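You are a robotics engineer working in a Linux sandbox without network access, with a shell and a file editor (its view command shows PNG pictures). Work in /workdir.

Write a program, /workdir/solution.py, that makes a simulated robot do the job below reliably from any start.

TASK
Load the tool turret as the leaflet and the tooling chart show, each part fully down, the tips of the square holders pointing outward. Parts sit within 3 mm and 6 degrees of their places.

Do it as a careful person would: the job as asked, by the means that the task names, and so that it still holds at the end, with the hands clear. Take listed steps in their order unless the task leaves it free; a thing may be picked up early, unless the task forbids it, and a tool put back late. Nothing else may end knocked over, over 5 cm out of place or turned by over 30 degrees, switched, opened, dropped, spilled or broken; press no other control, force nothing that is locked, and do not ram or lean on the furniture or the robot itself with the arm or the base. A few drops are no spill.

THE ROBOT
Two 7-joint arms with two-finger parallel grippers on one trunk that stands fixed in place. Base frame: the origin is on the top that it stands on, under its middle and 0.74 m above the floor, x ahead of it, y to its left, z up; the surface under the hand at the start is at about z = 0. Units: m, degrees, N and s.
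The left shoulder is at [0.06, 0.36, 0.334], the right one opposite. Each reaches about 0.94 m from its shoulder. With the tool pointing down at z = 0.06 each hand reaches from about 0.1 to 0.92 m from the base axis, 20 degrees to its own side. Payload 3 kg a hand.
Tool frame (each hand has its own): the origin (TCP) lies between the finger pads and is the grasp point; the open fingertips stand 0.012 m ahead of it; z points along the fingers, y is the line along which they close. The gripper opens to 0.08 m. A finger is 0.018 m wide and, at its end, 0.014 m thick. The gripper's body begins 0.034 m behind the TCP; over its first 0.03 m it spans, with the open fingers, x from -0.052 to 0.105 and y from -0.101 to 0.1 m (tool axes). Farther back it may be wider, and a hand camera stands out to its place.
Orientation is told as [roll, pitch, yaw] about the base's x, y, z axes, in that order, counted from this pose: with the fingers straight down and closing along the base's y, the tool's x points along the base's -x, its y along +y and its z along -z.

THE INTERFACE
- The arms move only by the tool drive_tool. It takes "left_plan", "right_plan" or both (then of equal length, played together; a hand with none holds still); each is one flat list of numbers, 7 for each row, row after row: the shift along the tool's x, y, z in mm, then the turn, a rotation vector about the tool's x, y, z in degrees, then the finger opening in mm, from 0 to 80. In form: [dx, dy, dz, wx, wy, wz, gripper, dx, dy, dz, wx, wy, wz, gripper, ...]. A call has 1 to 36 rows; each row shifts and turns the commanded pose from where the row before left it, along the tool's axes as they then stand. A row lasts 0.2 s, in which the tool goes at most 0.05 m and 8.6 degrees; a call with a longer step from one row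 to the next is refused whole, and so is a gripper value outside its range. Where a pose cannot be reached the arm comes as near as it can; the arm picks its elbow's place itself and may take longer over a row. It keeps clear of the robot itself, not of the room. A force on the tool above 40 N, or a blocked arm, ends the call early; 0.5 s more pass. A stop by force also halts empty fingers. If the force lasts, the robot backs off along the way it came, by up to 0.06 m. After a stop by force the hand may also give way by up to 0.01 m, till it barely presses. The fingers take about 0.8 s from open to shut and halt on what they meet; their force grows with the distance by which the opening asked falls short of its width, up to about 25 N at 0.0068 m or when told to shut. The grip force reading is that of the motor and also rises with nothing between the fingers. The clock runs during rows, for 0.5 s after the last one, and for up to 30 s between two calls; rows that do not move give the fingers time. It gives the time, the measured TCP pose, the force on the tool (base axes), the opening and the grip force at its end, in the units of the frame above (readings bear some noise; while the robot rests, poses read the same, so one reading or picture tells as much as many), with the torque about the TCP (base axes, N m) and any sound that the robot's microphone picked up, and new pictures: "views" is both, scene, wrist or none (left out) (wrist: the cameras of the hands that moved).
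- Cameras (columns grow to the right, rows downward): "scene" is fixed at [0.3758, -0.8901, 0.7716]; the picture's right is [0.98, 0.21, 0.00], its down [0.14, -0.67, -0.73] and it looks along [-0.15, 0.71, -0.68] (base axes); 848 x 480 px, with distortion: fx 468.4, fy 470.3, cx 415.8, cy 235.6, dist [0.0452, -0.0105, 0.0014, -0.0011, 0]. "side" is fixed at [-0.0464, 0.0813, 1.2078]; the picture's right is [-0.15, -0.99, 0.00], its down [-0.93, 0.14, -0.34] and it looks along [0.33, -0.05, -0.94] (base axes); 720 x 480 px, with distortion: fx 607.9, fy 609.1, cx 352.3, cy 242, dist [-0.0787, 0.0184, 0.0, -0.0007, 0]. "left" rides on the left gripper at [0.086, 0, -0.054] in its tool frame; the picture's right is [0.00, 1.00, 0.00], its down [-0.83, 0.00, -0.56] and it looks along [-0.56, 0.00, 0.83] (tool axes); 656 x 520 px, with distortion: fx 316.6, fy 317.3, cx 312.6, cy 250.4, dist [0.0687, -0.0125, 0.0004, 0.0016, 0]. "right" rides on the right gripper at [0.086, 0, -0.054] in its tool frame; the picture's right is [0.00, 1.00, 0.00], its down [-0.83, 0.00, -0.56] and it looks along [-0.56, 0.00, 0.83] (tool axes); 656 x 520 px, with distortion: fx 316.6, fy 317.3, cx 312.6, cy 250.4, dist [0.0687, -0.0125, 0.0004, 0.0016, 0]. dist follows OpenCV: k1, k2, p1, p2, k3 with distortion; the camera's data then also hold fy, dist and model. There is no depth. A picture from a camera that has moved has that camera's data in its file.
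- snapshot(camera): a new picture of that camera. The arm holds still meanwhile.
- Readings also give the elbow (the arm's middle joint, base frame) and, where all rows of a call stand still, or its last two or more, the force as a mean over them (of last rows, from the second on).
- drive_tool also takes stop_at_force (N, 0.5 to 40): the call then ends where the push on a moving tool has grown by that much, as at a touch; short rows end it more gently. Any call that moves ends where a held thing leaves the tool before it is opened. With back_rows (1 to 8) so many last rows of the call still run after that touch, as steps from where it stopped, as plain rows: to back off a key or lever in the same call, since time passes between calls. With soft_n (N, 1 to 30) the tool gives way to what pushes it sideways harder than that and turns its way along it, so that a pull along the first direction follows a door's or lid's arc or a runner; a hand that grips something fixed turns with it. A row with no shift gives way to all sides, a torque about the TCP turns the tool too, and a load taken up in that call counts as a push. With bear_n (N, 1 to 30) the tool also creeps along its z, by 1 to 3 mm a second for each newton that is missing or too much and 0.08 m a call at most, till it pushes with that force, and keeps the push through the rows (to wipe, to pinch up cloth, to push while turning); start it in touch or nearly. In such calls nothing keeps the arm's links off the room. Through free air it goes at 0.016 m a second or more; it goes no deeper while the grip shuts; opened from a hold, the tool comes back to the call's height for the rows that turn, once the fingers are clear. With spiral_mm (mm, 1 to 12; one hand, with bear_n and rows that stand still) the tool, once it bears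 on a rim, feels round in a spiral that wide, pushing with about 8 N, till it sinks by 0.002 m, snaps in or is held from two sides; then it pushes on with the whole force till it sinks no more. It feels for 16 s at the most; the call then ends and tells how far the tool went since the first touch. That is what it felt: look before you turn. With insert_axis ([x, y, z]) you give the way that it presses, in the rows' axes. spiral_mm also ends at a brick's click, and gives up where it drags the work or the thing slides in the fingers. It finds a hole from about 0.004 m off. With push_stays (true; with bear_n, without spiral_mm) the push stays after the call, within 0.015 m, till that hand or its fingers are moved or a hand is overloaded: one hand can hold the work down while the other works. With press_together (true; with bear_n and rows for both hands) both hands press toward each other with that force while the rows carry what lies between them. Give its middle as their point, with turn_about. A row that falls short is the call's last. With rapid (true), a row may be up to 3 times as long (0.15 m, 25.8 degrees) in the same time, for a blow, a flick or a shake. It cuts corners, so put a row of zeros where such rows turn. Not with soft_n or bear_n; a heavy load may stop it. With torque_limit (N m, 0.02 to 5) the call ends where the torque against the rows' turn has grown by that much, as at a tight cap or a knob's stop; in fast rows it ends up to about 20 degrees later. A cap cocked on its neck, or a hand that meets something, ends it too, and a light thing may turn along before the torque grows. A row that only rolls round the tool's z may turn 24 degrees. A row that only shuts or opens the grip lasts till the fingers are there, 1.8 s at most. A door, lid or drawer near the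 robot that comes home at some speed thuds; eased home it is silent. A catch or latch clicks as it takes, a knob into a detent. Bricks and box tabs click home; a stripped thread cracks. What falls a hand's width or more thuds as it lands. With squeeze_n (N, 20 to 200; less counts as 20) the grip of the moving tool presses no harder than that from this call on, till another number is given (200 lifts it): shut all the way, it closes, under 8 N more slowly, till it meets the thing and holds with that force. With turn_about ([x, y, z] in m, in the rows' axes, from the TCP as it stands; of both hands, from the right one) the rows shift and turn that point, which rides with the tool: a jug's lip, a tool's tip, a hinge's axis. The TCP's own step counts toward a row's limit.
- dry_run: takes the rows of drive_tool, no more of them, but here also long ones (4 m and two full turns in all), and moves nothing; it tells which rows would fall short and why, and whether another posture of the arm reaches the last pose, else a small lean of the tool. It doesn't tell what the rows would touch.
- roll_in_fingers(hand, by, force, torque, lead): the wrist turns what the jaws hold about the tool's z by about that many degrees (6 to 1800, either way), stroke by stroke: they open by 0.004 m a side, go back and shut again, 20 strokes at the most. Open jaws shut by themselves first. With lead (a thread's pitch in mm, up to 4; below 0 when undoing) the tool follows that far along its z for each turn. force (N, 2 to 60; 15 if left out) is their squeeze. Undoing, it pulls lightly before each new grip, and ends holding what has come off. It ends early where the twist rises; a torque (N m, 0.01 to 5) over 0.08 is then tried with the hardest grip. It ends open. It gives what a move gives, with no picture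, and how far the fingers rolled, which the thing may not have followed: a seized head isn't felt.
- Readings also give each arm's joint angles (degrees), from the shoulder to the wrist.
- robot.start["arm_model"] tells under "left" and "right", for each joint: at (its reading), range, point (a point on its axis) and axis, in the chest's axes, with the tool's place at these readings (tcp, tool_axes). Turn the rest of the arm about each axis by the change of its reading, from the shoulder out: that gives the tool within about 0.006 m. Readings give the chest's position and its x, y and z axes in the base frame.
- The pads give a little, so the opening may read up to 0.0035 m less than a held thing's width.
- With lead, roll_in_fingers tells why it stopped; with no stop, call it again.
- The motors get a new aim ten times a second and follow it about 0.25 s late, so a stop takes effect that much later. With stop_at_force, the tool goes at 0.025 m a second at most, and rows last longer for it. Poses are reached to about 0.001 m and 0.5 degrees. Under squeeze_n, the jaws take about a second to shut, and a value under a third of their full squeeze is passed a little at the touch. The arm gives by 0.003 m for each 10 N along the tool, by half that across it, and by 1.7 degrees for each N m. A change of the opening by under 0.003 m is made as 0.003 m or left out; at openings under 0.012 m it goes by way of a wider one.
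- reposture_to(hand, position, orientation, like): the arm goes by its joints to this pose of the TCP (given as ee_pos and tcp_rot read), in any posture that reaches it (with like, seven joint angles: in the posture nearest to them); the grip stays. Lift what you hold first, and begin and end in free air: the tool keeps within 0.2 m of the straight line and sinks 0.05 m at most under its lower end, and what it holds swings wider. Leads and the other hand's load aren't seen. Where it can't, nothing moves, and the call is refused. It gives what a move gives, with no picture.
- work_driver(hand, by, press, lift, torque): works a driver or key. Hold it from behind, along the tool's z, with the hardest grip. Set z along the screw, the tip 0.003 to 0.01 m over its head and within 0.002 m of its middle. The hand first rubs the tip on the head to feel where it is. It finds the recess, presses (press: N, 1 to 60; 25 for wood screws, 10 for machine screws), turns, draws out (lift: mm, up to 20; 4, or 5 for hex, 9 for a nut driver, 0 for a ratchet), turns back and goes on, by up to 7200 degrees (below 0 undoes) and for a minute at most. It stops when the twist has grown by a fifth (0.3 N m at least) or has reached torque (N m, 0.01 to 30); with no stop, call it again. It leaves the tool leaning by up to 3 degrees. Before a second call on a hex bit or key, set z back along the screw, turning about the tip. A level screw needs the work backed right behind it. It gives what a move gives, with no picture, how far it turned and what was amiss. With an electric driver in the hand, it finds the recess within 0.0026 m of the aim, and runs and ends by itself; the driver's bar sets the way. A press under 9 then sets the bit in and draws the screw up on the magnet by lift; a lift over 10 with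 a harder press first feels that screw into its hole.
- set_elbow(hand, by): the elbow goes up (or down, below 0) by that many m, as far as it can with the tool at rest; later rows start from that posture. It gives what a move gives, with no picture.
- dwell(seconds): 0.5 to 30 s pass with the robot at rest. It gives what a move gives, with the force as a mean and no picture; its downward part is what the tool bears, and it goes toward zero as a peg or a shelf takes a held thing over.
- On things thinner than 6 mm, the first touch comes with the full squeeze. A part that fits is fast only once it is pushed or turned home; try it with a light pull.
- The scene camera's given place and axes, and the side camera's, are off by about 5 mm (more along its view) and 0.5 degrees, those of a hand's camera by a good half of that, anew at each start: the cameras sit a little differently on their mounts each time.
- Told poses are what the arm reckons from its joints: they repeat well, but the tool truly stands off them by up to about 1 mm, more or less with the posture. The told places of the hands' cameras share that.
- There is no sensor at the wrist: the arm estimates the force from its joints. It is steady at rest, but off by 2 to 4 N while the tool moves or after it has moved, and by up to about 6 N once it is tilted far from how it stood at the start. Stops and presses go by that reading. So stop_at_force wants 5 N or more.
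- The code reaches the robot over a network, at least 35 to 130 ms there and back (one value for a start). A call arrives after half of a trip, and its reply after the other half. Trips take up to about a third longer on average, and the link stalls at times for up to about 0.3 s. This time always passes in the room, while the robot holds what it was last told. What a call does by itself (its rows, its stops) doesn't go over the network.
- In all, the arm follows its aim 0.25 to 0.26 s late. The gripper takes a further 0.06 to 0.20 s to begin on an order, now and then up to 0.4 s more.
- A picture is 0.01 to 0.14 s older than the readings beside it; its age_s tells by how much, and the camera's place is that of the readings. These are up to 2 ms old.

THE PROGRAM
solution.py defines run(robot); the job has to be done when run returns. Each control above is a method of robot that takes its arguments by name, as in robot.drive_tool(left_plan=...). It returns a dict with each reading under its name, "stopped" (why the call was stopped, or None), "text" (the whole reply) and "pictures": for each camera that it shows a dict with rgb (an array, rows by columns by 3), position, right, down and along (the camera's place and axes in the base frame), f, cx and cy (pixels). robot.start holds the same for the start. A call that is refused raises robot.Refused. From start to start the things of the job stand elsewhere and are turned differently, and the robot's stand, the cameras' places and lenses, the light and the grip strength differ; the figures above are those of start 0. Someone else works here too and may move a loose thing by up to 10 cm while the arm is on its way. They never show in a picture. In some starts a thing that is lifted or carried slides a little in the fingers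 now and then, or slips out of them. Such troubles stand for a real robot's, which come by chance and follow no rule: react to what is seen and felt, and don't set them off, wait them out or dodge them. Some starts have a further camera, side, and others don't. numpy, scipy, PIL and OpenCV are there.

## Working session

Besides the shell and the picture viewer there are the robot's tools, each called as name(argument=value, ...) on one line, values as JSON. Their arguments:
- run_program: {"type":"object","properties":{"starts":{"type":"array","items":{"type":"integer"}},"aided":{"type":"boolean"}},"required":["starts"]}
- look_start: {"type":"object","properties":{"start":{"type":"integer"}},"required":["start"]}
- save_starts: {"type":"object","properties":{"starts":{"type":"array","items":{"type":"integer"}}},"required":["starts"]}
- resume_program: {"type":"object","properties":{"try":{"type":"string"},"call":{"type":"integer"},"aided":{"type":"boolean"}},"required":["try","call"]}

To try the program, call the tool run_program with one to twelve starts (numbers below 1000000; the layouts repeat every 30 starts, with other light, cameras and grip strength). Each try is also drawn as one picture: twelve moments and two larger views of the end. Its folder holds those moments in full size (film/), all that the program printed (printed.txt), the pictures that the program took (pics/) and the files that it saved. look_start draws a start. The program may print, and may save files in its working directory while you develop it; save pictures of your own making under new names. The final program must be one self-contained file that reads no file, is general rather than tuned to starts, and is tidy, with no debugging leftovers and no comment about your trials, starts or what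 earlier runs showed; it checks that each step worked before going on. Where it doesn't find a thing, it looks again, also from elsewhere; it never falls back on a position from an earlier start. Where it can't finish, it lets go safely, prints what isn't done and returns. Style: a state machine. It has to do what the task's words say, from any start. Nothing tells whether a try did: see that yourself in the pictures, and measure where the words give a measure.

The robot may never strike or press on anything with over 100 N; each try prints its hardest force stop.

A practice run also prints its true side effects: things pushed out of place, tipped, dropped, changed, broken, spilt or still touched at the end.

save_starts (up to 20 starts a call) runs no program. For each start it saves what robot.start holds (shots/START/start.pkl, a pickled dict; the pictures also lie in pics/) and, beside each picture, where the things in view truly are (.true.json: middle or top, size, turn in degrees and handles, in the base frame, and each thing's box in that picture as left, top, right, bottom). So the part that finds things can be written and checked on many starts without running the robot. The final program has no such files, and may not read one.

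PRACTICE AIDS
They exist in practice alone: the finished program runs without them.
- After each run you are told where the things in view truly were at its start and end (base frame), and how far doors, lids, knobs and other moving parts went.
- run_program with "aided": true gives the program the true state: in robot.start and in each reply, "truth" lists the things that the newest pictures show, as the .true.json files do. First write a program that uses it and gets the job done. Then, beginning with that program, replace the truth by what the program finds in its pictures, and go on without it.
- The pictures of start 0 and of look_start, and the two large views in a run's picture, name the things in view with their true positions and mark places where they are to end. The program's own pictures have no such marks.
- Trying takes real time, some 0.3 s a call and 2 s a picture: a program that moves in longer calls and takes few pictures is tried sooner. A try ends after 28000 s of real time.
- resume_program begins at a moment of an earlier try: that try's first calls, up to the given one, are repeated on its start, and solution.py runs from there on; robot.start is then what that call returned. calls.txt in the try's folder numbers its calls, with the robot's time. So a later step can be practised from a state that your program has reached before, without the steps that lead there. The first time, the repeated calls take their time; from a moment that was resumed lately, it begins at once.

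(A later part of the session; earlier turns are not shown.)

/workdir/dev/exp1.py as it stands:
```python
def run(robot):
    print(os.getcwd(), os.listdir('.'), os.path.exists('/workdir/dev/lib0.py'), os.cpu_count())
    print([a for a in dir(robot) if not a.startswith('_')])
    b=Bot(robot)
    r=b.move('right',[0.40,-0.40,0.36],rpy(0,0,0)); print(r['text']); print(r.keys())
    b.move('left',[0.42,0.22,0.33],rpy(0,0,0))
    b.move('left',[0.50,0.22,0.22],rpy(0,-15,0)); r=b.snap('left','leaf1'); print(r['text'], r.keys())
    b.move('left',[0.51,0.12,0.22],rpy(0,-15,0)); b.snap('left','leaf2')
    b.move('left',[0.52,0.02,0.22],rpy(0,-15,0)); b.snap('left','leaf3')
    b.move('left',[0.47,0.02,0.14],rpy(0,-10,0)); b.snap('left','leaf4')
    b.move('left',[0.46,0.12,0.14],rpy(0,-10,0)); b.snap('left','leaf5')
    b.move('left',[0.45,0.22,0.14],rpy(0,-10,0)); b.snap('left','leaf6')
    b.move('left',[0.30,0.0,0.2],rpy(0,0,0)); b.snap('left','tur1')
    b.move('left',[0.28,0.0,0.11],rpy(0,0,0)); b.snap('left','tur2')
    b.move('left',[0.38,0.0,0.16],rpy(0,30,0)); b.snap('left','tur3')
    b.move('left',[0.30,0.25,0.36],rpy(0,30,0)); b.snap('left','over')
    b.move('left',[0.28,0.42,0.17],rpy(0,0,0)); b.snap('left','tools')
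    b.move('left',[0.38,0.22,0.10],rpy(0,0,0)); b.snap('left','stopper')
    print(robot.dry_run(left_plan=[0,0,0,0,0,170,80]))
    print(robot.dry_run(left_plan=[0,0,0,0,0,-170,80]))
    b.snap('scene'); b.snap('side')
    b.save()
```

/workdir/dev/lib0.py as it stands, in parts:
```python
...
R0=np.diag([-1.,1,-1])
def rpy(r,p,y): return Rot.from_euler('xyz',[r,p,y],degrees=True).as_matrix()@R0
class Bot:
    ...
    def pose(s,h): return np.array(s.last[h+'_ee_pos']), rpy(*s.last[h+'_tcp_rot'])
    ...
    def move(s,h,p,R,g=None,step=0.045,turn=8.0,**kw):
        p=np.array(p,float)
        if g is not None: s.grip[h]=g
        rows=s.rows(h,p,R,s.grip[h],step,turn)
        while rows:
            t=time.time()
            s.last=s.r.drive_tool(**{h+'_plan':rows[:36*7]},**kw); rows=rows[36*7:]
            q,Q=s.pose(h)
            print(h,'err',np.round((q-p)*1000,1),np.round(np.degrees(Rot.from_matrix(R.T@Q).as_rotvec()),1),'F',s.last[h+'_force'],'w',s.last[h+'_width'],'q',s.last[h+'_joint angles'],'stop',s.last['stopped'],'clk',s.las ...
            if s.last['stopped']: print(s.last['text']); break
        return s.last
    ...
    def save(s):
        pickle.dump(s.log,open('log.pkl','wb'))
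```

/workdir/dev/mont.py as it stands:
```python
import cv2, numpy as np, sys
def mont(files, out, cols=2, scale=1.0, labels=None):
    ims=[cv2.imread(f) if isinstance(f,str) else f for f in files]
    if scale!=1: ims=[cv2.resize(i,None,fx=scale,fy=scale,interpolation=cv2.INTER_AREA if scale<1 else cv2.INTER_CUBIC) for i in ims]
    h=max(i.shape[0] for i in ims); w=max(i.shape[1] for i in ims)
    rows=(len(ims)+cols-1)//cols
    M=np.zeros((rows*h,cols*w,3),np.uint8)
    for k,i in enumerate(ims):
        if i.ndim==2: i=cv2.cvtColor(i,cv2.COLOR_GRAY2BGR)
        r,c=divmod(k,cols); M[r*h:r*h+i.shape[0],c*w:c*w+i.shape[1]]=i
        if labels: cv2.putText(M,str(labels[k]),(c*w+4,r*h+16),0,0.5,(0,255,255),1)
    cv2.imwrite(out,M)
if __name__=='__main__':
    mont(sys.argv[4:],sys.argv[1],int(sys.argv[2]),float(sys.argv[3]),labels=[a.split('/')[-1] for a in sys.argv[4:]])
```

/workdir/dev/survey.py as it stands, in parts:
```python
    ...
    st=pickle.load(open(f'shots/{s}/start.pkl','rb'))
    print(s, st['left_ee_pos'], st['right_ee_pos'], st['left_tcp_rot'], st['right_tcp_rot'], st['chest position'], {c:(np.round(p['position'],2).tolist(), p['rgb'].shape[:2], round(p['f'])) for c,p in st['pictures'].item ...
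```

View /workdir/view/a.png

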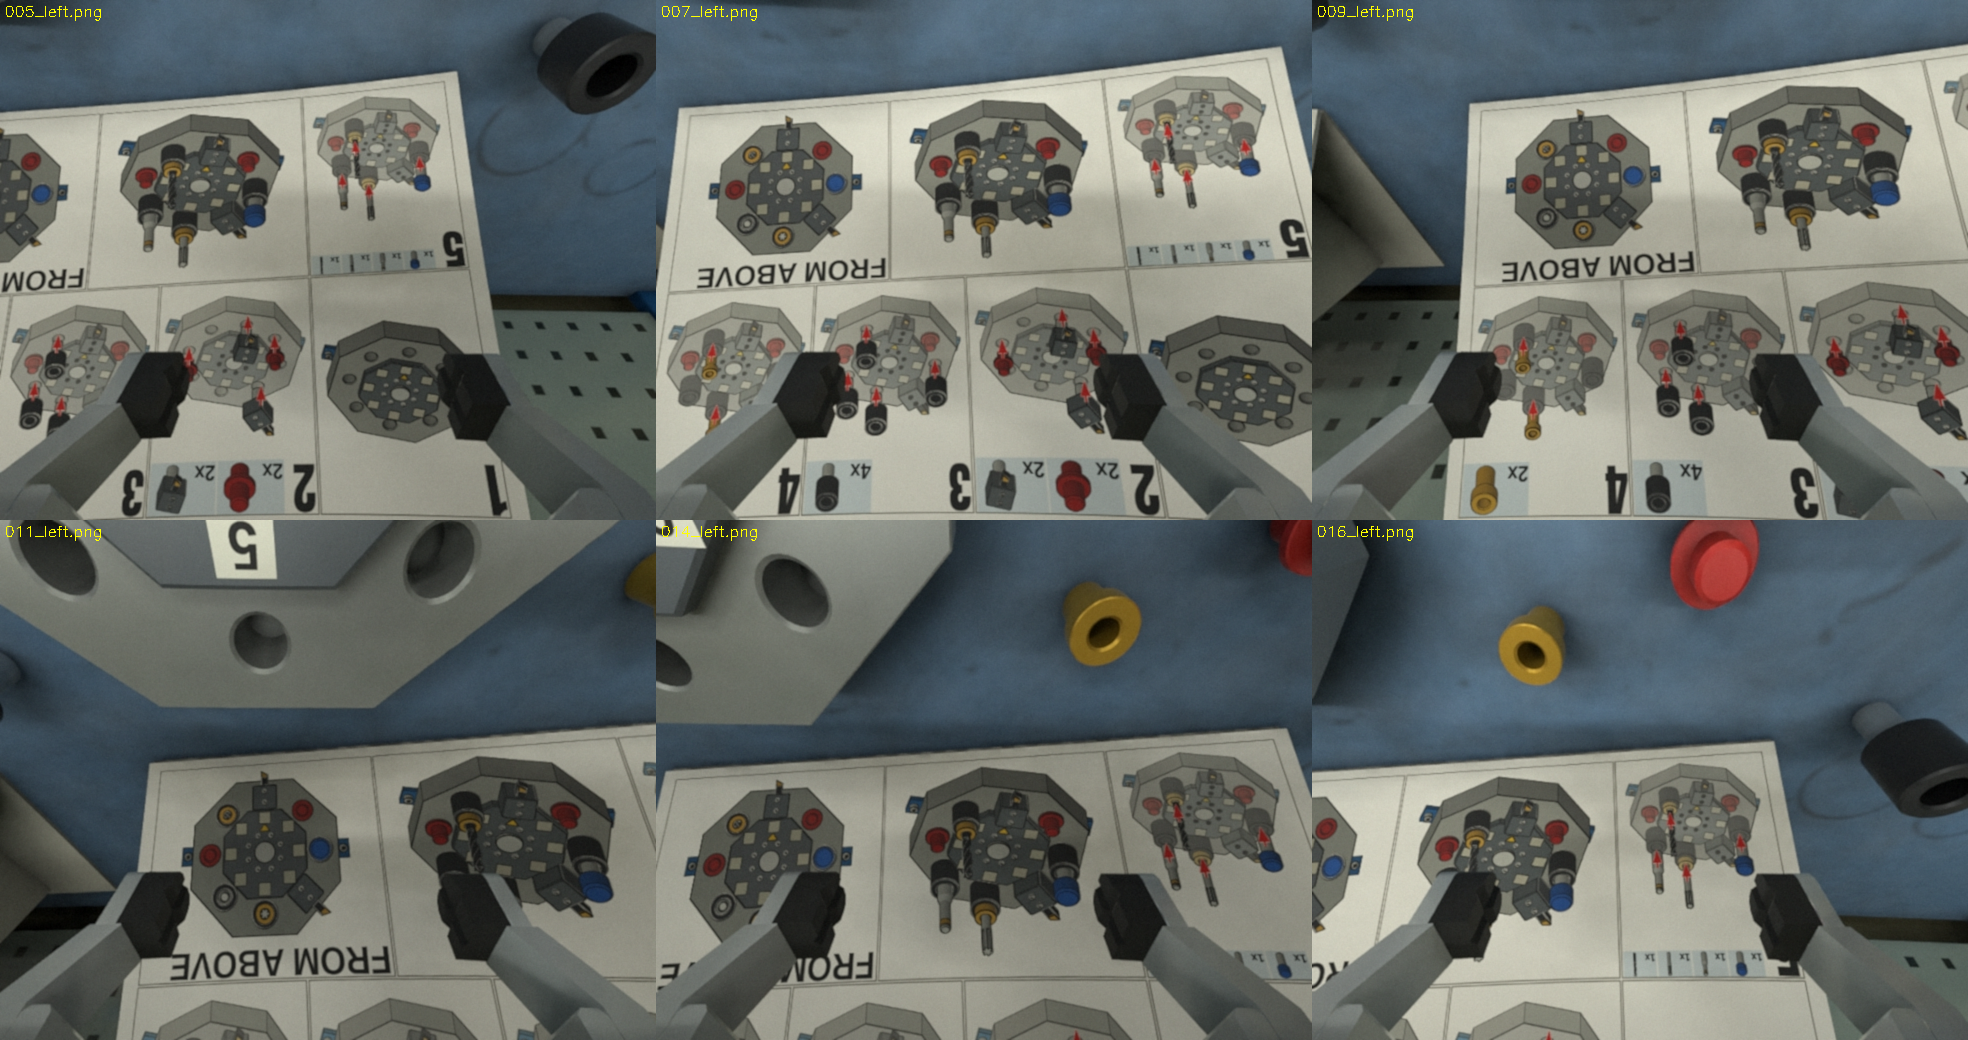

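View /workdir/view/b.png

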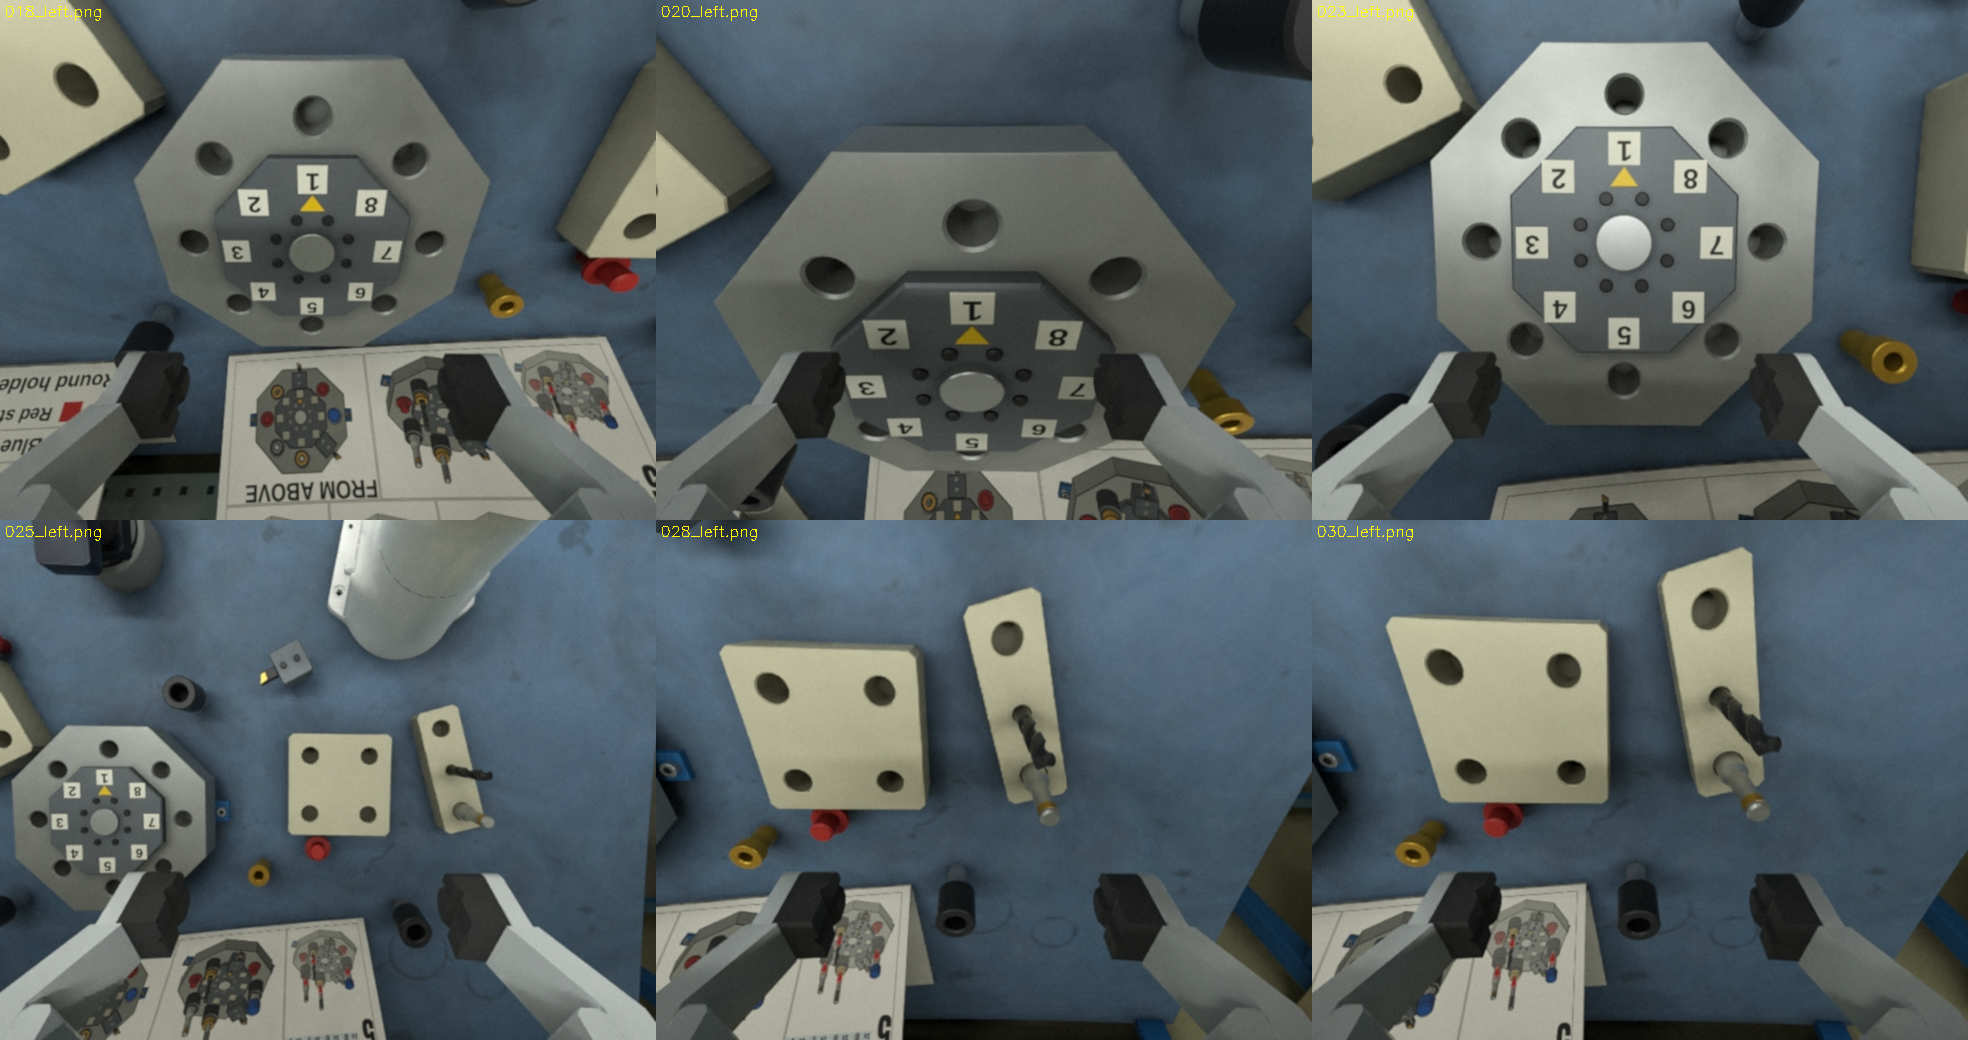

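```bash
cd /workdir; cat > dev/kin0.py <<'E'
import numpy as np, pickle
from scipy.spatial.transform import Rotation as Rot
np.set_printoptions(precision=4,suppress=True,linewidth=150)
def fk(m,q):
    R=np.eye(3);t=np.zeros(3);P=[];A=[]
    for i in range(7):
        p=np.array(m['point'][i]);a=np.array(m['axis'][i]);a=a/np.linalg.norm(a)
        P.append(R@p+t);A.append(R@a)
        Q=Rot.from_rotvec(a*np.radians(q[i]-m['at'][i])).as_matrix()
        t=R@(p-Q@p)+t;R=R@Q
    return np.array(P)+[0,0,.334],np.array(A),R@m['tcp']+t+[0,0,.334],R@np.array(m['tool_axes']).T
if __name__=='__main__':
  for s in (0,6):
    st=pickle.load(open(f'shots/{s}/start.pkl','rb'))
    for h in ('left','right'):
        P,A,t,R=fk(st['arm_model'][h],np.zeros(7))
        print(s,h,st['arm_model'][h]['range']);print(np.c_[P,A]);print(t);print(R)
  m=st['arm_model']['left']
  for q,p in [([7.4, -29.2, 13.1, 147.4, 7.0, 61.3, 15.6],[.419,.2194,.3295]),([17.7, 7.3, 38.7, 152.0, -11.0, 22.7, 66.1],[.2798,-.0009,.1094]),([44.3, -81.0, -61.3, 173.7, -56.6, 89.1, 38.8],[.283,.385,.2097])]:
    print(fk(m,q)[2]-p)
E
python3 dev/kin0.py; python3 -c "
import pickle
for s in range(30):
    st=pickle.load(open(f'/workdir/shots/{s}/start.pkl','rb'))
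    print(s,[st['arm_model'][h]['point'][0] for h in ('left','right')],end='; ')
"; MUJOCO_GL=osmesa python3 -c "
import mujoco; print(mujoco.__version__)
m=mujoco.MjModel.from_xml_string('<mujoco><worldbody><geom size=\".1\"/></worldbody></mujoco>')
r=mujoco.Renderer(m,100,100); print('ok')" 2>&1 | tail -2
```

```text
0 left [[-164.0, 164.0], [-99.0, 99.0], [-164.0, 164.0], [6.0, 174.0], [-164.0, 164.0], [-33.0, 179.0], [-209.0, 119.0]]
[[ 0.06    0.36    0.334   0.      0.     -1.    ]
 [ 0.06    0.36    0.334  -0.0001  1.      0.    ]
 [ 0.06    0.36    0.6501 -0.     -0.     -1.    ]
 [ 0.1425  0.36    0.65   -0.      1.      0.    ]
 [ 0.0599  0.36    1.034   0.0001  0.0001 -1.    ]
 [ 0.0599  0.36    1.034  -0.0001  1.     -0.    ]
 [-0.0281  0.36    1.141   0.      0.0001 -1.    ]]
[-0.0281  0.36    1.241 ]
[[ 1.     -0.     -0.    ]
 [ 0.      1.     -0.0001]
 [ 0.      0.0001  1.    ]]
0 right [[-164.0, 164.0], [-99.0, 99.0], [-164.0, 164.0], [6.0, 174.0], [-164.0, 164.0], [-33.0, 179.0], [-209.0, 119.0]]
[[ 0.06   -0.36    0.334   0.      0.      1.    ]
 [ 0.06   -0.36    0.334  -0.      1.      0.    ]
 [ 0.06   -0.36    0.6501 -0.     -0.      1.    ]
 [ 0.1425 -0.36    0.65    0.      1.      0.    ]
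 [ 0.06   -0.36    1.034  -0.     -0.      1.    ]
 [ 0.06   -0.36    1.034   0.      1.      0.    ]
 [-0.028  -0.36    1.1411  0.0001 -0.      1.    ]]
[-0.0279 -0.36    1.2411]
[[ 1.      0.      0.0001]
 [-0.      1.     -0.    ]
 [-0.0001  0.      1.    ]]
6 left [[-164.0, 164.0], [-99.0, 99.0], [-164.0, 164.0], [6.0, 174.0], [-164.0, 164.0], [-33.0, 179.0], [-209.0, 119.0]]
[[ 0.06    0.36    0.334   0.      0.     -1.    ]
 [ 0.06    0.36    0.334   0.0001  1.      0.    ]
 [ 0.0601  0.36    0.6501 -0.      0.     -1.    ]
 [ 0.1426  0.3599  0.65    0.      1.      0.0001]
 [ 0.0601  0.3599  1.0339 -0.      0.0001 -1.    ]
 [ 0.0601  0.3599  1.0339 -0.      1.      0.0001]
 [-0.0279  0.3599  1.1409 -0.0001  0.0001 -1.    ]]
[-0.0279  0.3599  1.2409]
[[ 1.     -0.      0.0001]
 [ 0.      1.     -0.0001]
 [-0.0001  0.0001  1.    ]]
6 right [[-164.0, 164.0], [-99.0, 99.0], [-164.0, 164.0], [6.0, 174.0], [-164.0, 164.0], [-33.0, 179.0], [-209.0, 119.0]]
[[ 0.06   -0.36    0.334   0.      0.      1.    ]
 [ 0.06   -0.36    0.334   0.      1.      0.    ]
 [ 0.06   -0.36    0.65    0.0001 -0.      1.    ]
 [ 0.1425 -0.36    0.65    0.      1.     -0.    ]
 [ 0.06   -0.36    1.034   0.0001  0.0001  1.    ]
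 [ 0.06   -0.36    1.034  -0.      1.     -0.0001]
 [-0.0279 -0.3599  1.141   0.0002  0.0001  1.    ]]
[-0.0279 -0.36    1.241 ]
[[ 1.     -0.0001  0.0002]
 [ 0.0001  1.      0.0001]
 [-0.0002 -0.0001  1.    ]]
[0.0004 0.0001 0.0004]
[ 0.      0.0002 -0.0001]
[0.     0.0002 0.0001]
0 [[0.06, 0.36, 0.0], [0.06, -0.36, 0.0]]; 1 [[0.06, 0.36, 0.0], [0.06, -0.36, 0.0]]; 2 [[0.06, 0.36, 0.0], [0.06, -0.36, 0.0]]; 3 [[0.06, 0.36, 0.0], [0.06, -0.36, 0.0]]; 4 [[0.06, 0.36, 0.0], [0.06, -0.36, 0.0]]; 5 [[0.06, 0.36, 0.0], [0.06, -0.36, 0.0]]; 6 [[0.06, 0.36, 0.0], [0.06, -0.36, 0.0]]; 7 [[0.06, 0.36, 0.0], [0.06, -0.36, 0.0]]; 8 [[0.06, 0.36, 0.0], [0.06, -0.36, 0.0]]; 9 [[0.06, 0.36, 0.0], [0.06, -0.36, 0.0]]; 10 [[0.06, 0.36, 0.0], [0.06, -0.36, 0.0]]; 11 [[0.06, 0.36, 0.0], [0.06, -0.36, 0.0]]; 12 [[0.06, 0.36, 0.0], [0.06, -0.36, 0.0]]; 13 [[0.06, 0.36, 0.0], [0.06, -0.36, 0.0]]; 14 [[0.06, 0.36, 0.0], [0.06, -0.36, 0.0]]; 15 [[0.06, 0.36, 0.0], [0.06, -0.36, 0.0]]; 16 [[0.06, 0.36, 0.0], [0.06, -0.36, 0.0]]; 17 [[0.06, 0.36, 0.0], [0.06, -0.36, 0.0]]; 18 [[0.06, 0.36, 0.0], [0.06, -0.36, 0.0]]; 19 [[0.06, 0.36, 0.0], [0.06, -0.36, 0.0]]; 20 [[0.06, 0.36, 0.0], [0.06, -0.36, 0.0]]; 21 [[0.06, 0.36, 0.0], [0.06, -0.36, 0.0]]; 22 [[0.06, 0.36, 0.0], [0.06, -0.36, 0.0]]; 23 [[0.06, 0.36, 0.0], [0.06, -0.36, 0.0]]; 24 [[0.06, 0.36, 0.0], [0.06, -0.36, 0.0]]; 25 [[0.06, 0.36, 0.0], [0.06, -0.36, 0.0]]; 26 [[0.06, 0.36, 0.0], [0.06, -0.36, 0.0]]; 27 [[0.06, 0.36, 0.0], [0.06, -0.36, 0.0]]; 28 [[0.06, 0.36, 0.0], [0.06, -0.36, 0.0]]; 29 [[0.06, 0.36, 0.0], [0.06, -0.36, 0.0]];                                         ^^^^^^^^^^^^^^^^
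AttributeError: 'NoneType' object has no attribute 'glGetError'
```

```bash
cd /workdir; cat > dev/lib1.py <<'E'
import sys; sys.path.insert(0,'/workdir/dev')
from lib0 import *
LO=np.radians([-164,-99,-164,6,-164,-33,-209]); HI=np.radians([164,99,164,174,164,179,119])
SH={'left':np.array([.06,.36,.334]),'right':np.array([.06,-.36,.334])}
SG={'left':np.array([-1,1,-1,1,-1,1,-1.]),'right':np.ones(7)}
def rz(a):
    a=np.asarray(a,float);c,s=np.cos(a),np.sin(a);R=np.zeros(a.shape+(3,3));R[...,0,0]=R[...,1,1]=c;R[...,0,1]=-s;R[...,1,0]=s;R[...,2,2]=1;return R
def ry(a):
    a=np.asarray(a,float);c,s=np.cos(a),np.sin(a);R=np.zeros(a.shape+(3,3));R[...,0,0]=R[...,2,2]=c;R[...,0,2]=s;R[...,2,0]=-s;R[...,1,1]=1;return R
def frames(h,q):
    q=np.asarray(q)*SG[h]
    R1=rz(q[...,0]);R2=R1@ry(q[...,1]);R3=R2@rz(q[...,2]);R4=R3@ry(q[...,3]);R5=R4@rz(q[...,4]);R6=R5@ry(q[...,5]);R7=R6@rz(q[...,6])
    S=SH[h]+0*R1[...,0];E=S+R3@[.0825,0,.316];W=E+R4@[-.0825,0,.384];T=W+R6@[-.088,0,.207]
    return np.stack([S,S,E,E,W,W,T],-2),np.stack([R1,R2,R3,R4,R5,R6,R7],-3)
def jac(h,q):
    P,R=frames(h,q)
    A=np.array([R[i][:,2 if i%2==0 else 1]*SG[h][i] for i in range(7)])
    P2=P.copy();P2[2]=P[0]
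    return np.vstack([np.cross(A,P[6]-P2).T,A.T]),P[6],R[6]
def ik(h,p,R,n=83):
    q7=np.linspace(LO[6],HI[6],n)*SG[h][6]
    R6=R@rz(-q7);W=p-R6@[-.088,0,.207]-SH[h]
    l1,l2=np.hypot(.0825,.316),np.hypot(.0825,.384)
    c=((W**2).sum(-1)-l1**2-l2**2)/(2*l1*l2)
    q4=np.arccos(np.clip(c,-1,1))+np.arctan2(.0825,.316)+np.arctan2(.0825,.384)
    v=ry(-q4)@[.0825,0,.316]+[-.0825,0,.384]
    u=np.einsum('nji,nj->ni',R6,W)
    s=-u[:,1]/v[:,0];ok=(abs(c)<1)&(abs(s)<1)
    out=[]
    for q5 in (np.arcsin(np.clip(s,-1,1)),np.pi-np.arcsin(np.clip(s,-1,1))):
        q5=(q5+np.pi)%(2*np.pi)-np.pi
        q6=np.arctan2(v[:,0]*np.cos(q5),v[:,2])-np.arctan2(u[:,0],u[:,2]);q6=(q6+1.5)%(2*np.pi)-1.5
        R3=R6@ry(-q6)@rz(-q5)@ry(-q4)
        for k in (1,-1):
            q=np.stack([np.arctan2(k*R3[:,1,2],k*R3[:,0,2]),k*np.arccos(np.clip(R3[:,2,2],-1,1)),np.arctan2(k*R3[:,2,1],-k*R3[:,2,0]),q4,q5,q6,q7],-1)*SG[h]
            out.append(q[ok&(q>=LO).all(1)&(q<=HI).all(1)])
    return np.vstack(out)
def best(h,p,R,q0=None):
    Q=ik(h,np.array(p,float),R,165)
    if len(Q)==0: return None
    m=np.minimum(Q-LO,HI-Q)
    c=(np.exp(-m/0.15)).sum(1)*3+0.3*Q[:,2]**2+0.1*Q[:,0]**2+0.1*Q[:,4]**2
    return Q[np.argmin(c)]
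def to_rpy(R): return [float(x) for x in Rot.from_matrix(R@R0).as_euler('xyz',degrees=True)]
CAM=np.array([[0,1,0],[-.8269,0,-.5623],[-.5623,0,.8269]]).T; CP=np.array([.086,0,-.054])
def lookat(target,dist,az,el,roll=0):
    """camera looks along azimuth az, el degrees below the horizon"""
    R=rpy(0,el-55.8,az)
    R=R@Rot.from_rotvec(CAM[:,2]*np.radians(roll)).as_matrix()
    c=np.array(target)-dist*(R@CAM[:,2])
    return c-R@CP,R
class Bot1(Bot):
    def q(s,h): return np.radians(s.last[h+'_joint angles'])
    def post(s,h,p,R,q=None):
        if q is None: q=best(h,p,R)
        if q is None: print('no ik',p); return False
        t=time.time();c=s.last['clock']
        try: s.last=s.r.reposture_to(hand=h,position=[float(x) for x in p],orientation=to_rpy(R),like=[float(x) for x in np.degrees(q)])
        except s.r.Refused as e: print('refused',np.round(p,3),np.round(np.degrees(q)),e); return False
        a,Q=s.pose(h)
        print('post',h,np.round((a-p)*1000,1),np.round(np.degrees(Rot.from_matrix(R.T@Q).as_rotvec()),1),'want',np.round(np.degrees(q)).astype(int),'dq',np.round(np.degrees(s.q(h)-q),1),s.last['stopped'],round(s.last['clock']-c,1),round(time.time()-t,1))
        return True
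    def snap(s,c,tag=''):
        r=s.r.snapshot(camera=c)
        s.log.append((tag,c,r['pictures'][c],{k:v for k,v in s.last.items() if k!='pictures'},r.get('truth')))
        return r
if __name__=='__main__':
    for h in SH:
        q=np.radians([7.4, -29.2, 13.1, 147.4, 7.0, 61.3, 15.6]);P,R=frames(h,q);print(P[6])
        Q=ik(h,P[6],R[6]);P2,R2=frames(h,Q);print(len(Q),abs(P2[:,6]-P[6]).max(),abs(R2[:,6]-R[6]).max())
    # compare with the pseudo-inverse
    h='left'
    seq=[([-1.4,-24.6,0,140.7,0,64,-1.4],None,None),([7.4,-29.2,13.1,147.4,7.0,61.3,15.6],0,0),([0.6,-9.6,18.0,152.4,-4.8,22.9,23.1],0,0),([2.6,-1.6,26.0,143.0,-15.3,25.7,41.8],0,0),([8.8,9.3,28.7,129.4,-24.9,32.6,56.4],0,0),([11.9,15.1,26.9,134.9,-29.5,26.8,63.3],0,0),([3.4,5.6,25.8,148.8,-23.8,18.6,51.2],0,0),([-2.5,-2.4,21.9,159.5,-9.1,13.6,28.2],0,0),([17.9,-9.0,39.3,148.7,8.5,38.8,50.4],0,0),([17.7,7.3,38.7,152.0,-11.0,22.7,66.1],0,0),([1.5,20.4,41.3,124.3,7.7,62.7,38.6],0,0),([-9.9,-37.1,23.2,144.4,17.0,100.6,3.9],0,0)]
    for a,b in zip(seq,seq[1:]):
        q=np.radians(a[0]);qb=np.radians(b[0]);_,p0,Ra=jac(h,q);_,p1,Rb=jac(h,qb);rv=Rot.from_matrix(Rb@Ra.T).as_rotvec()
        for t in np.r_[np.linspace(0,1,40),1,1]:
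            J,p,R=jac(h,q)
            e=np.r_[p0+(p1-p0)*t-p,Rot.from_matrix(Rot.from_rotvec(rv*t).as_matrix()@Ra@R.T).as_rotvec()]
            q=q+np.linalg.pinv(J)@e
        print(np.round(np.degrees(q-qb),1))
E
python3 dev/lib1.py
cat > solution.py <<'E'
import sys; sys.path.insert(0,'/workdir/dev')
from lib1 import *
def run(robot):
    b=Bot1(robot)
    b.move('right',[0.40,-0.42,0.36],rpy(0,0,0))
    b.move('left',[0.40,0.42,0.36],rpy(0,0,0))
    T=[0.345,0,0.06]
    for h,sg in (('left',1),('right',-1)):
        b.post(h,[0.35,0.1*sg,0.3],rpy(0,0,0))
        for d,az,el in [(0.22,0,85),(0.2,0,58),(0.2,-70*sg,58),(0.24,-70*sg,85),(0.2,-140*sg,60),(0.2,70*sg,60),(0.33,0,60),(0.15,0,75)]:
            if b.post(h,*lookat(T,d,az,el)): b.snap(h,'turret')
        b.post(h,[0.35,0.1*sg,0.3],rpy(0,0,0))
        if h=='left':
            for t,d,az,el in [([.475,.374,.034],.13,0,30),([.475,.374,.034],.13,0,60),([.419,.176,.02],.13,-60,50),([.386,.254,.02],.14,-120,50),([.3,.43,.08],.17,-90,40),([.3,.43,.08],.17,-45,40),([.3,.43,.08],.17,-120,50),([.187,.09,.03],.16,-90,45),([.155,.21,.04],.16,-135,50)]:
                p,R=lookat(t,d,az,el)
                if p[2]<0.12: p,R=lookat(t,d+(0.12-p[2])/np.sin(np.radians(el)),az,el)
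                if t[0]==.3: p,R=lookat(t,d+0.05,az,el+10)
                up=np.array([p[0],p[1],0.26])
                if best(h,p,R) is not None and b.post(h,up,R):
                    b.move(h,p,R); b.snap(h,'part'); b.move(h,up,R)
        b.post(h,[0.40,0.42*sg,0.36],rpy(0,0,0))
    # one hand seen by the other
    b.post('right',[0.42,-0.12,0.36],rpy(0,0,0))
    for yaw in (0,45,90,135,-90):
        b.post('right',[0.42,-0.12,0.36],rpy(0,0,yaw))
        if b.post('left',*lookat([0.42,-0.12,0.43],0.33,-90,5)): b.snap('left','hand')
    b.save()
E
```

```text
[0.41942239 0.21949638 0.32986799]
52 3.3306690738754696e-16 5.182486384480711e-16
[ 0.41942239 -0.21949638  0.32986799]
52 3.3306690738754696e-16 5.182486384480711e-16
[-0.1 -0.   0.1 -0.   0.1  0.  -0. ]
[ 0.  0. -0. -0. -0.  0.  0.]
[-0.1 -0.   0.1  0.   0.  -0.  -0. ]
[-0.2  0.   0.2 -0.  -0.1  0.   0.1]
[-0.4  0.1  0.4 -0.  -0.2  0.1  0.2]
[-0.3  0.   0.3 -0.  -0.1  0.   0.1]
[-0.1 -0.   0.1  0.   0.  -0.  -0. ]
[-0.4 -0.1  0.4 -0.   0.1  0.  -0.1]
[ 0.2 -0.  -0.1  0.   0.1 -0.  -0. ]
[ 2.2 -0.6 -2.3 -0.   1.1  0.1 -0.8]
[ 0.5  0.1 -0.4  0.  -0.2 -0.1  0.3]
```

run_program(starts=[0])

```text
start 0: the program ran to its end; ended at 104 s after 81 calls; force stops 0; side effects: none; picture: runs/005_start0/film.png
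truly, at the start (base frame, m): round tool holder middle [0.475, 0.374, 0.034], turned 93.0 degrees; round tool holder middle [0.187, 0.09, 0.034], turned -27.0 degrees; round tool holder middle [0.339, -0.485, 0.034], turned -4.0 degrees; round tool holder middle [0.463, -0.157, 0.034], turned -68.0 degrees; square tool holder middle [0.155, 0.21, 0.033], turned -62.0 degrees; square tool holder middle [0.295, -0.329, 0.033], turned -10.0 degrees; blanking stopper middle [0.386, 0.254, 0.022], turned 129.0 degrees; blanking stopper middle [0.122, -0.16, 0.022], turned -76.0 degrees; reducing sleeve middle [0.419, 0.176, 0.019], turned 107.0 degrees; reducing sleeve middle [0.067, -0.235, 0.019], turned -113.0 degrees; twist drill middle [0.279, 0.426, 0.062], turned -74.0 degrees; reamer middle [0.315, -0.4, 0.049], turned -90.0 degrees; boring bar middle [0.332, 0.441, 0.05], turned -74.0 degrees; stock stop middle [0.217, -0.474, 0.034], turned 35.0 degrees; leaflet middle [0.609, 0.12, 0.133], turned -84.0 degrees; tooling chart middle [0.644, -0.378, 0.133], turned -88.0 degrees
truly, at the end (base frame, m): round tool holder middle [0.475, 0.374, 0.034], turned 93.0 degrees; round tool holder middle [0.187, 0.09, 0.034], turned -27.0 degrees; round tool holder middle [0.339, -0.485, 0.034], turned -4.0 degrees; round tool holder middle [0.463, -0.157, 0.034], turned -68.0 degrees; square tool holder middle [0.155, 0.21, 0.033], turned -62.0 degrees; square tool holder middle [0.295, -0.329, 0.033], turned -10.0 degrees; blanking stopper middle [0.386, 0.254, 0.022], turned 129.0 degrees; blanking stopper middle [0.122, -0.16, 0.022], turned -76.0 degrees; reducing sleeve middle [0.419, 0.176, 0.019], turned 107.0 degrees; reducing sleeve middle [0.067, -0.235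, 0.019], turned -113.0 degrees; twist drill middle [0.279, 0.426, 0.062], turned -74.0 degrees; reamer middle [0.315, -0.4, 0.049], turned -90.0 degrees; boring bar middle [0.332, 0.441, 0.05], turned -74.0 degrees; stock stop middle [0.217, -0.474, 0.034], turned 35.0 degrees; holder stand middle [0.226, -0.189, 0.019], turned -63.0 degrees; leaflet middle [0.609, 0.12, 0.133], turned -84.0 degrees
0.1 -0.1 -0.1] want [ 30  -2  21 147   0  37 -19] dq [ 13.5   0.  -13.6   0.1  -0.8  -0.2   0.5] None 2.5 1.8
post right [0.2 0.3 0.1] [ 0.3 -0.1  0.2] want [ 43  15  13 116 -10  79  -9] dq [ 3.5 -0.2 -3.5  0.1  0.6 -0.2 -0.4] None 1.8 1.0
post right [ 0.1 -0.4 -0.5] [ 0.1 -0.  -0.2] want [ -2   1  52 145  -9  35 -83] dq [ 5.1 -0.1 -5.1  0.1  0.1 -0.3 -0.4] None 2.5 1.7
post right [-0.3 -0.1 -0.1] [-0.2 -0.1 -0. ] want [-39 -53  90 139  68  64  77] dq [ 0.2  2.3  0.4  0.3 -1.4 -2.1  0.7] None 4.6 2.9
post right [-0.1 -0.1 -0.2] [-0.1 -0.2 -0.3] want [ 47 -19  12 146   9  56  53] dq [ 1.  -0.1 -1.   0.2 -0.4 -0.3  0.1] None 3.3 2.2
post right [ 0.5  0.  -0.4] [ 0.3 -0.   0. ] want [ 32  15  14 132  14  48  35] dq [ 0.9  0.1 -0.8 -0.2 -0.1  0.3  0.1] None 1.7 1.5
post right [ 0.  -0.6 -0.1] [ 0.1 -0.1  0.1] want [ 30 -26  11 150   6  56  37] dq [-0.1 -0.1  0.1  0.1 -0.1 -0.1  0.1] None 2.0 1.3
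post right [-0.2 -0.2  0.4] [ 0.1 -0.1  0.1] want [ -8 -38  -2 150  -1  68  -9] dq [ 0.4 -0.1 -0.3  0.1 -0.3 -0.1  0.3] None 2.0 1.4
post right [ 0.1 -0.2 -0.2] [ 0.2  0.1 -0.1] want [ 25 -21   8 137   3  64  31] dq [-0.7  0.1  0.7 -0.2  0.1  0.2 -0.2] None 2.4 1.6
post right [ 0.1 -0.3 -0.2] [ 0.3  0.1 -0.1] want [ 25 -21   8 137   3  64  31] dq [-0.7  0.1  0.7 -0.2  0.1  0.2 -0.2] None 0.8 1.0
post left [-0.4 -0.3  0.5] [0.2 0.1 0.1] want [ 17 -34   1 139  54  67 -91] dq [ 1.1  0.  -0.8 -0.  -0.5 -0.2  0.3] None 2.7 2.0
post right [-0.1 -0.8  0.1] [-0.1  0.1 -0.2] want [ 22 -22  11 137   4  65 -15] dq [ 0.2  0.  -0.3 -0.  -0.   0.2 -0.3] None 1.9 1.3
post left [-0.2  0.1  0.4] [ 0.1  0.  -0. ] want [ 17 -34   1 139  54  67 -91] dq [ 1.1  0.  -0.8 -0.  -0.5 -0.2  0.3] None 0.7 1.4
post right [-0.1 -0.9  0.1] [-0.1  0.1  0. ] want [ 25 -21   8 137   3  64 -59] dq [ 1.2  0.1 -1.1 -0.1 -0.5  0.2  0.4] None 1.9 1.3
post left [-0.2 -0.   0.4] [ 0.1  0.  -0. ] want [ 17 -34   1 139  54  67 -91] dq [ 1.1  0.  -0.8 -0.  -0.5 -0.3  0.3] None 0.7 0.5
post right [ 0.   0.1 -0.2] [-0.2  0.1  0.2] want [  22  -22   11  137    4   65 -105] dq [-0.6  0.   0.6 -0.   0.1  0.1  0.2] None 2.7 1.9
post left [-0.2 -0.   0.4] [ 0.1  0.  -0. ] want [ 17 -34   1 139  54  67 -91] dq [ 1.1  0.  -0.8 -0.  -0.5 -0.2  0.3] None 0.8 1.2
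post right [-0.1  0.2 -0.3] [-0.1 -0.1 -0. ] want [-38 -47  59 134  40  79  91] dq [ 1.9  1.9 -0.9  0.4 -1.7 -1.5  1.5] None 5.4 3.8
post left [-0.2 -0.   0.4] [ 0.1  0.  -0. ] want [ 17 -34   1 139  54  67 -91] dq [ 1.1  0.  -0.8 -0.  -0.5 -0.3  0.3] None 0.8 1.2
```

```bash
cd /workdir; grep -E "refused|no ik" runs/005_start0/printed.txt | cut -c1-400; python3 - <<'E'
import sys; sys.path.insert(0,'/workdir/dev')
from mont import mont
import pickle
L=pickle.load(open('/workdir/runs/005_start0/log.pkl','rb'))
print([(i,l[0],l[1]) for i,l in enumerate(L)])
for tag in ('part','hand'):
    I=[i for i,l in enumerate(L) if l[0]==tag]
    mont([L[i][2]['rgb'][::-1,::-1,::-1].copy() for i in I],f'/workdir/view/{tag}.png',3,1,labels=I)
E
```

```text
refused [0.408 0.374 0.26 ] [-49. -66.  58. 171.  76.  53. -51.] it found no way there; nothing moved
no ik [0.16486936 0.21986936 0.26      ]
[(0, 'turret', 'left'), (1, 'turret', 'left'), (2, 'turret', 'left'), (3, 'turret', 'left'), (4, 'turret', 'left'), (5, 'turret', 'left'), (6, 'turret', 'left'), (7, 'turret', 'left'), (8, 'part', 'left'), (9, 'part', 'left'), (10, 'part', 'left'), (11, 'part', 'left'), (12, 'part', 'left'), (13, 'part', 'left'), (14, 'turret', 'right'), (15, 'turret', 'right'), (16, 'turret', 'right'), (17, 'turret', 'right'), (18, 'turret', 'right'), (19, 'turret', 'right'), (20, 'turret', 'right'), (21, 'turret', 'right'), (22, 'hand', 'left'), (23, 'hand', 'left'), (24, 'hand', 'left'), (25, 'hand', 'left'), (26, 'hand', 'left')]
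```

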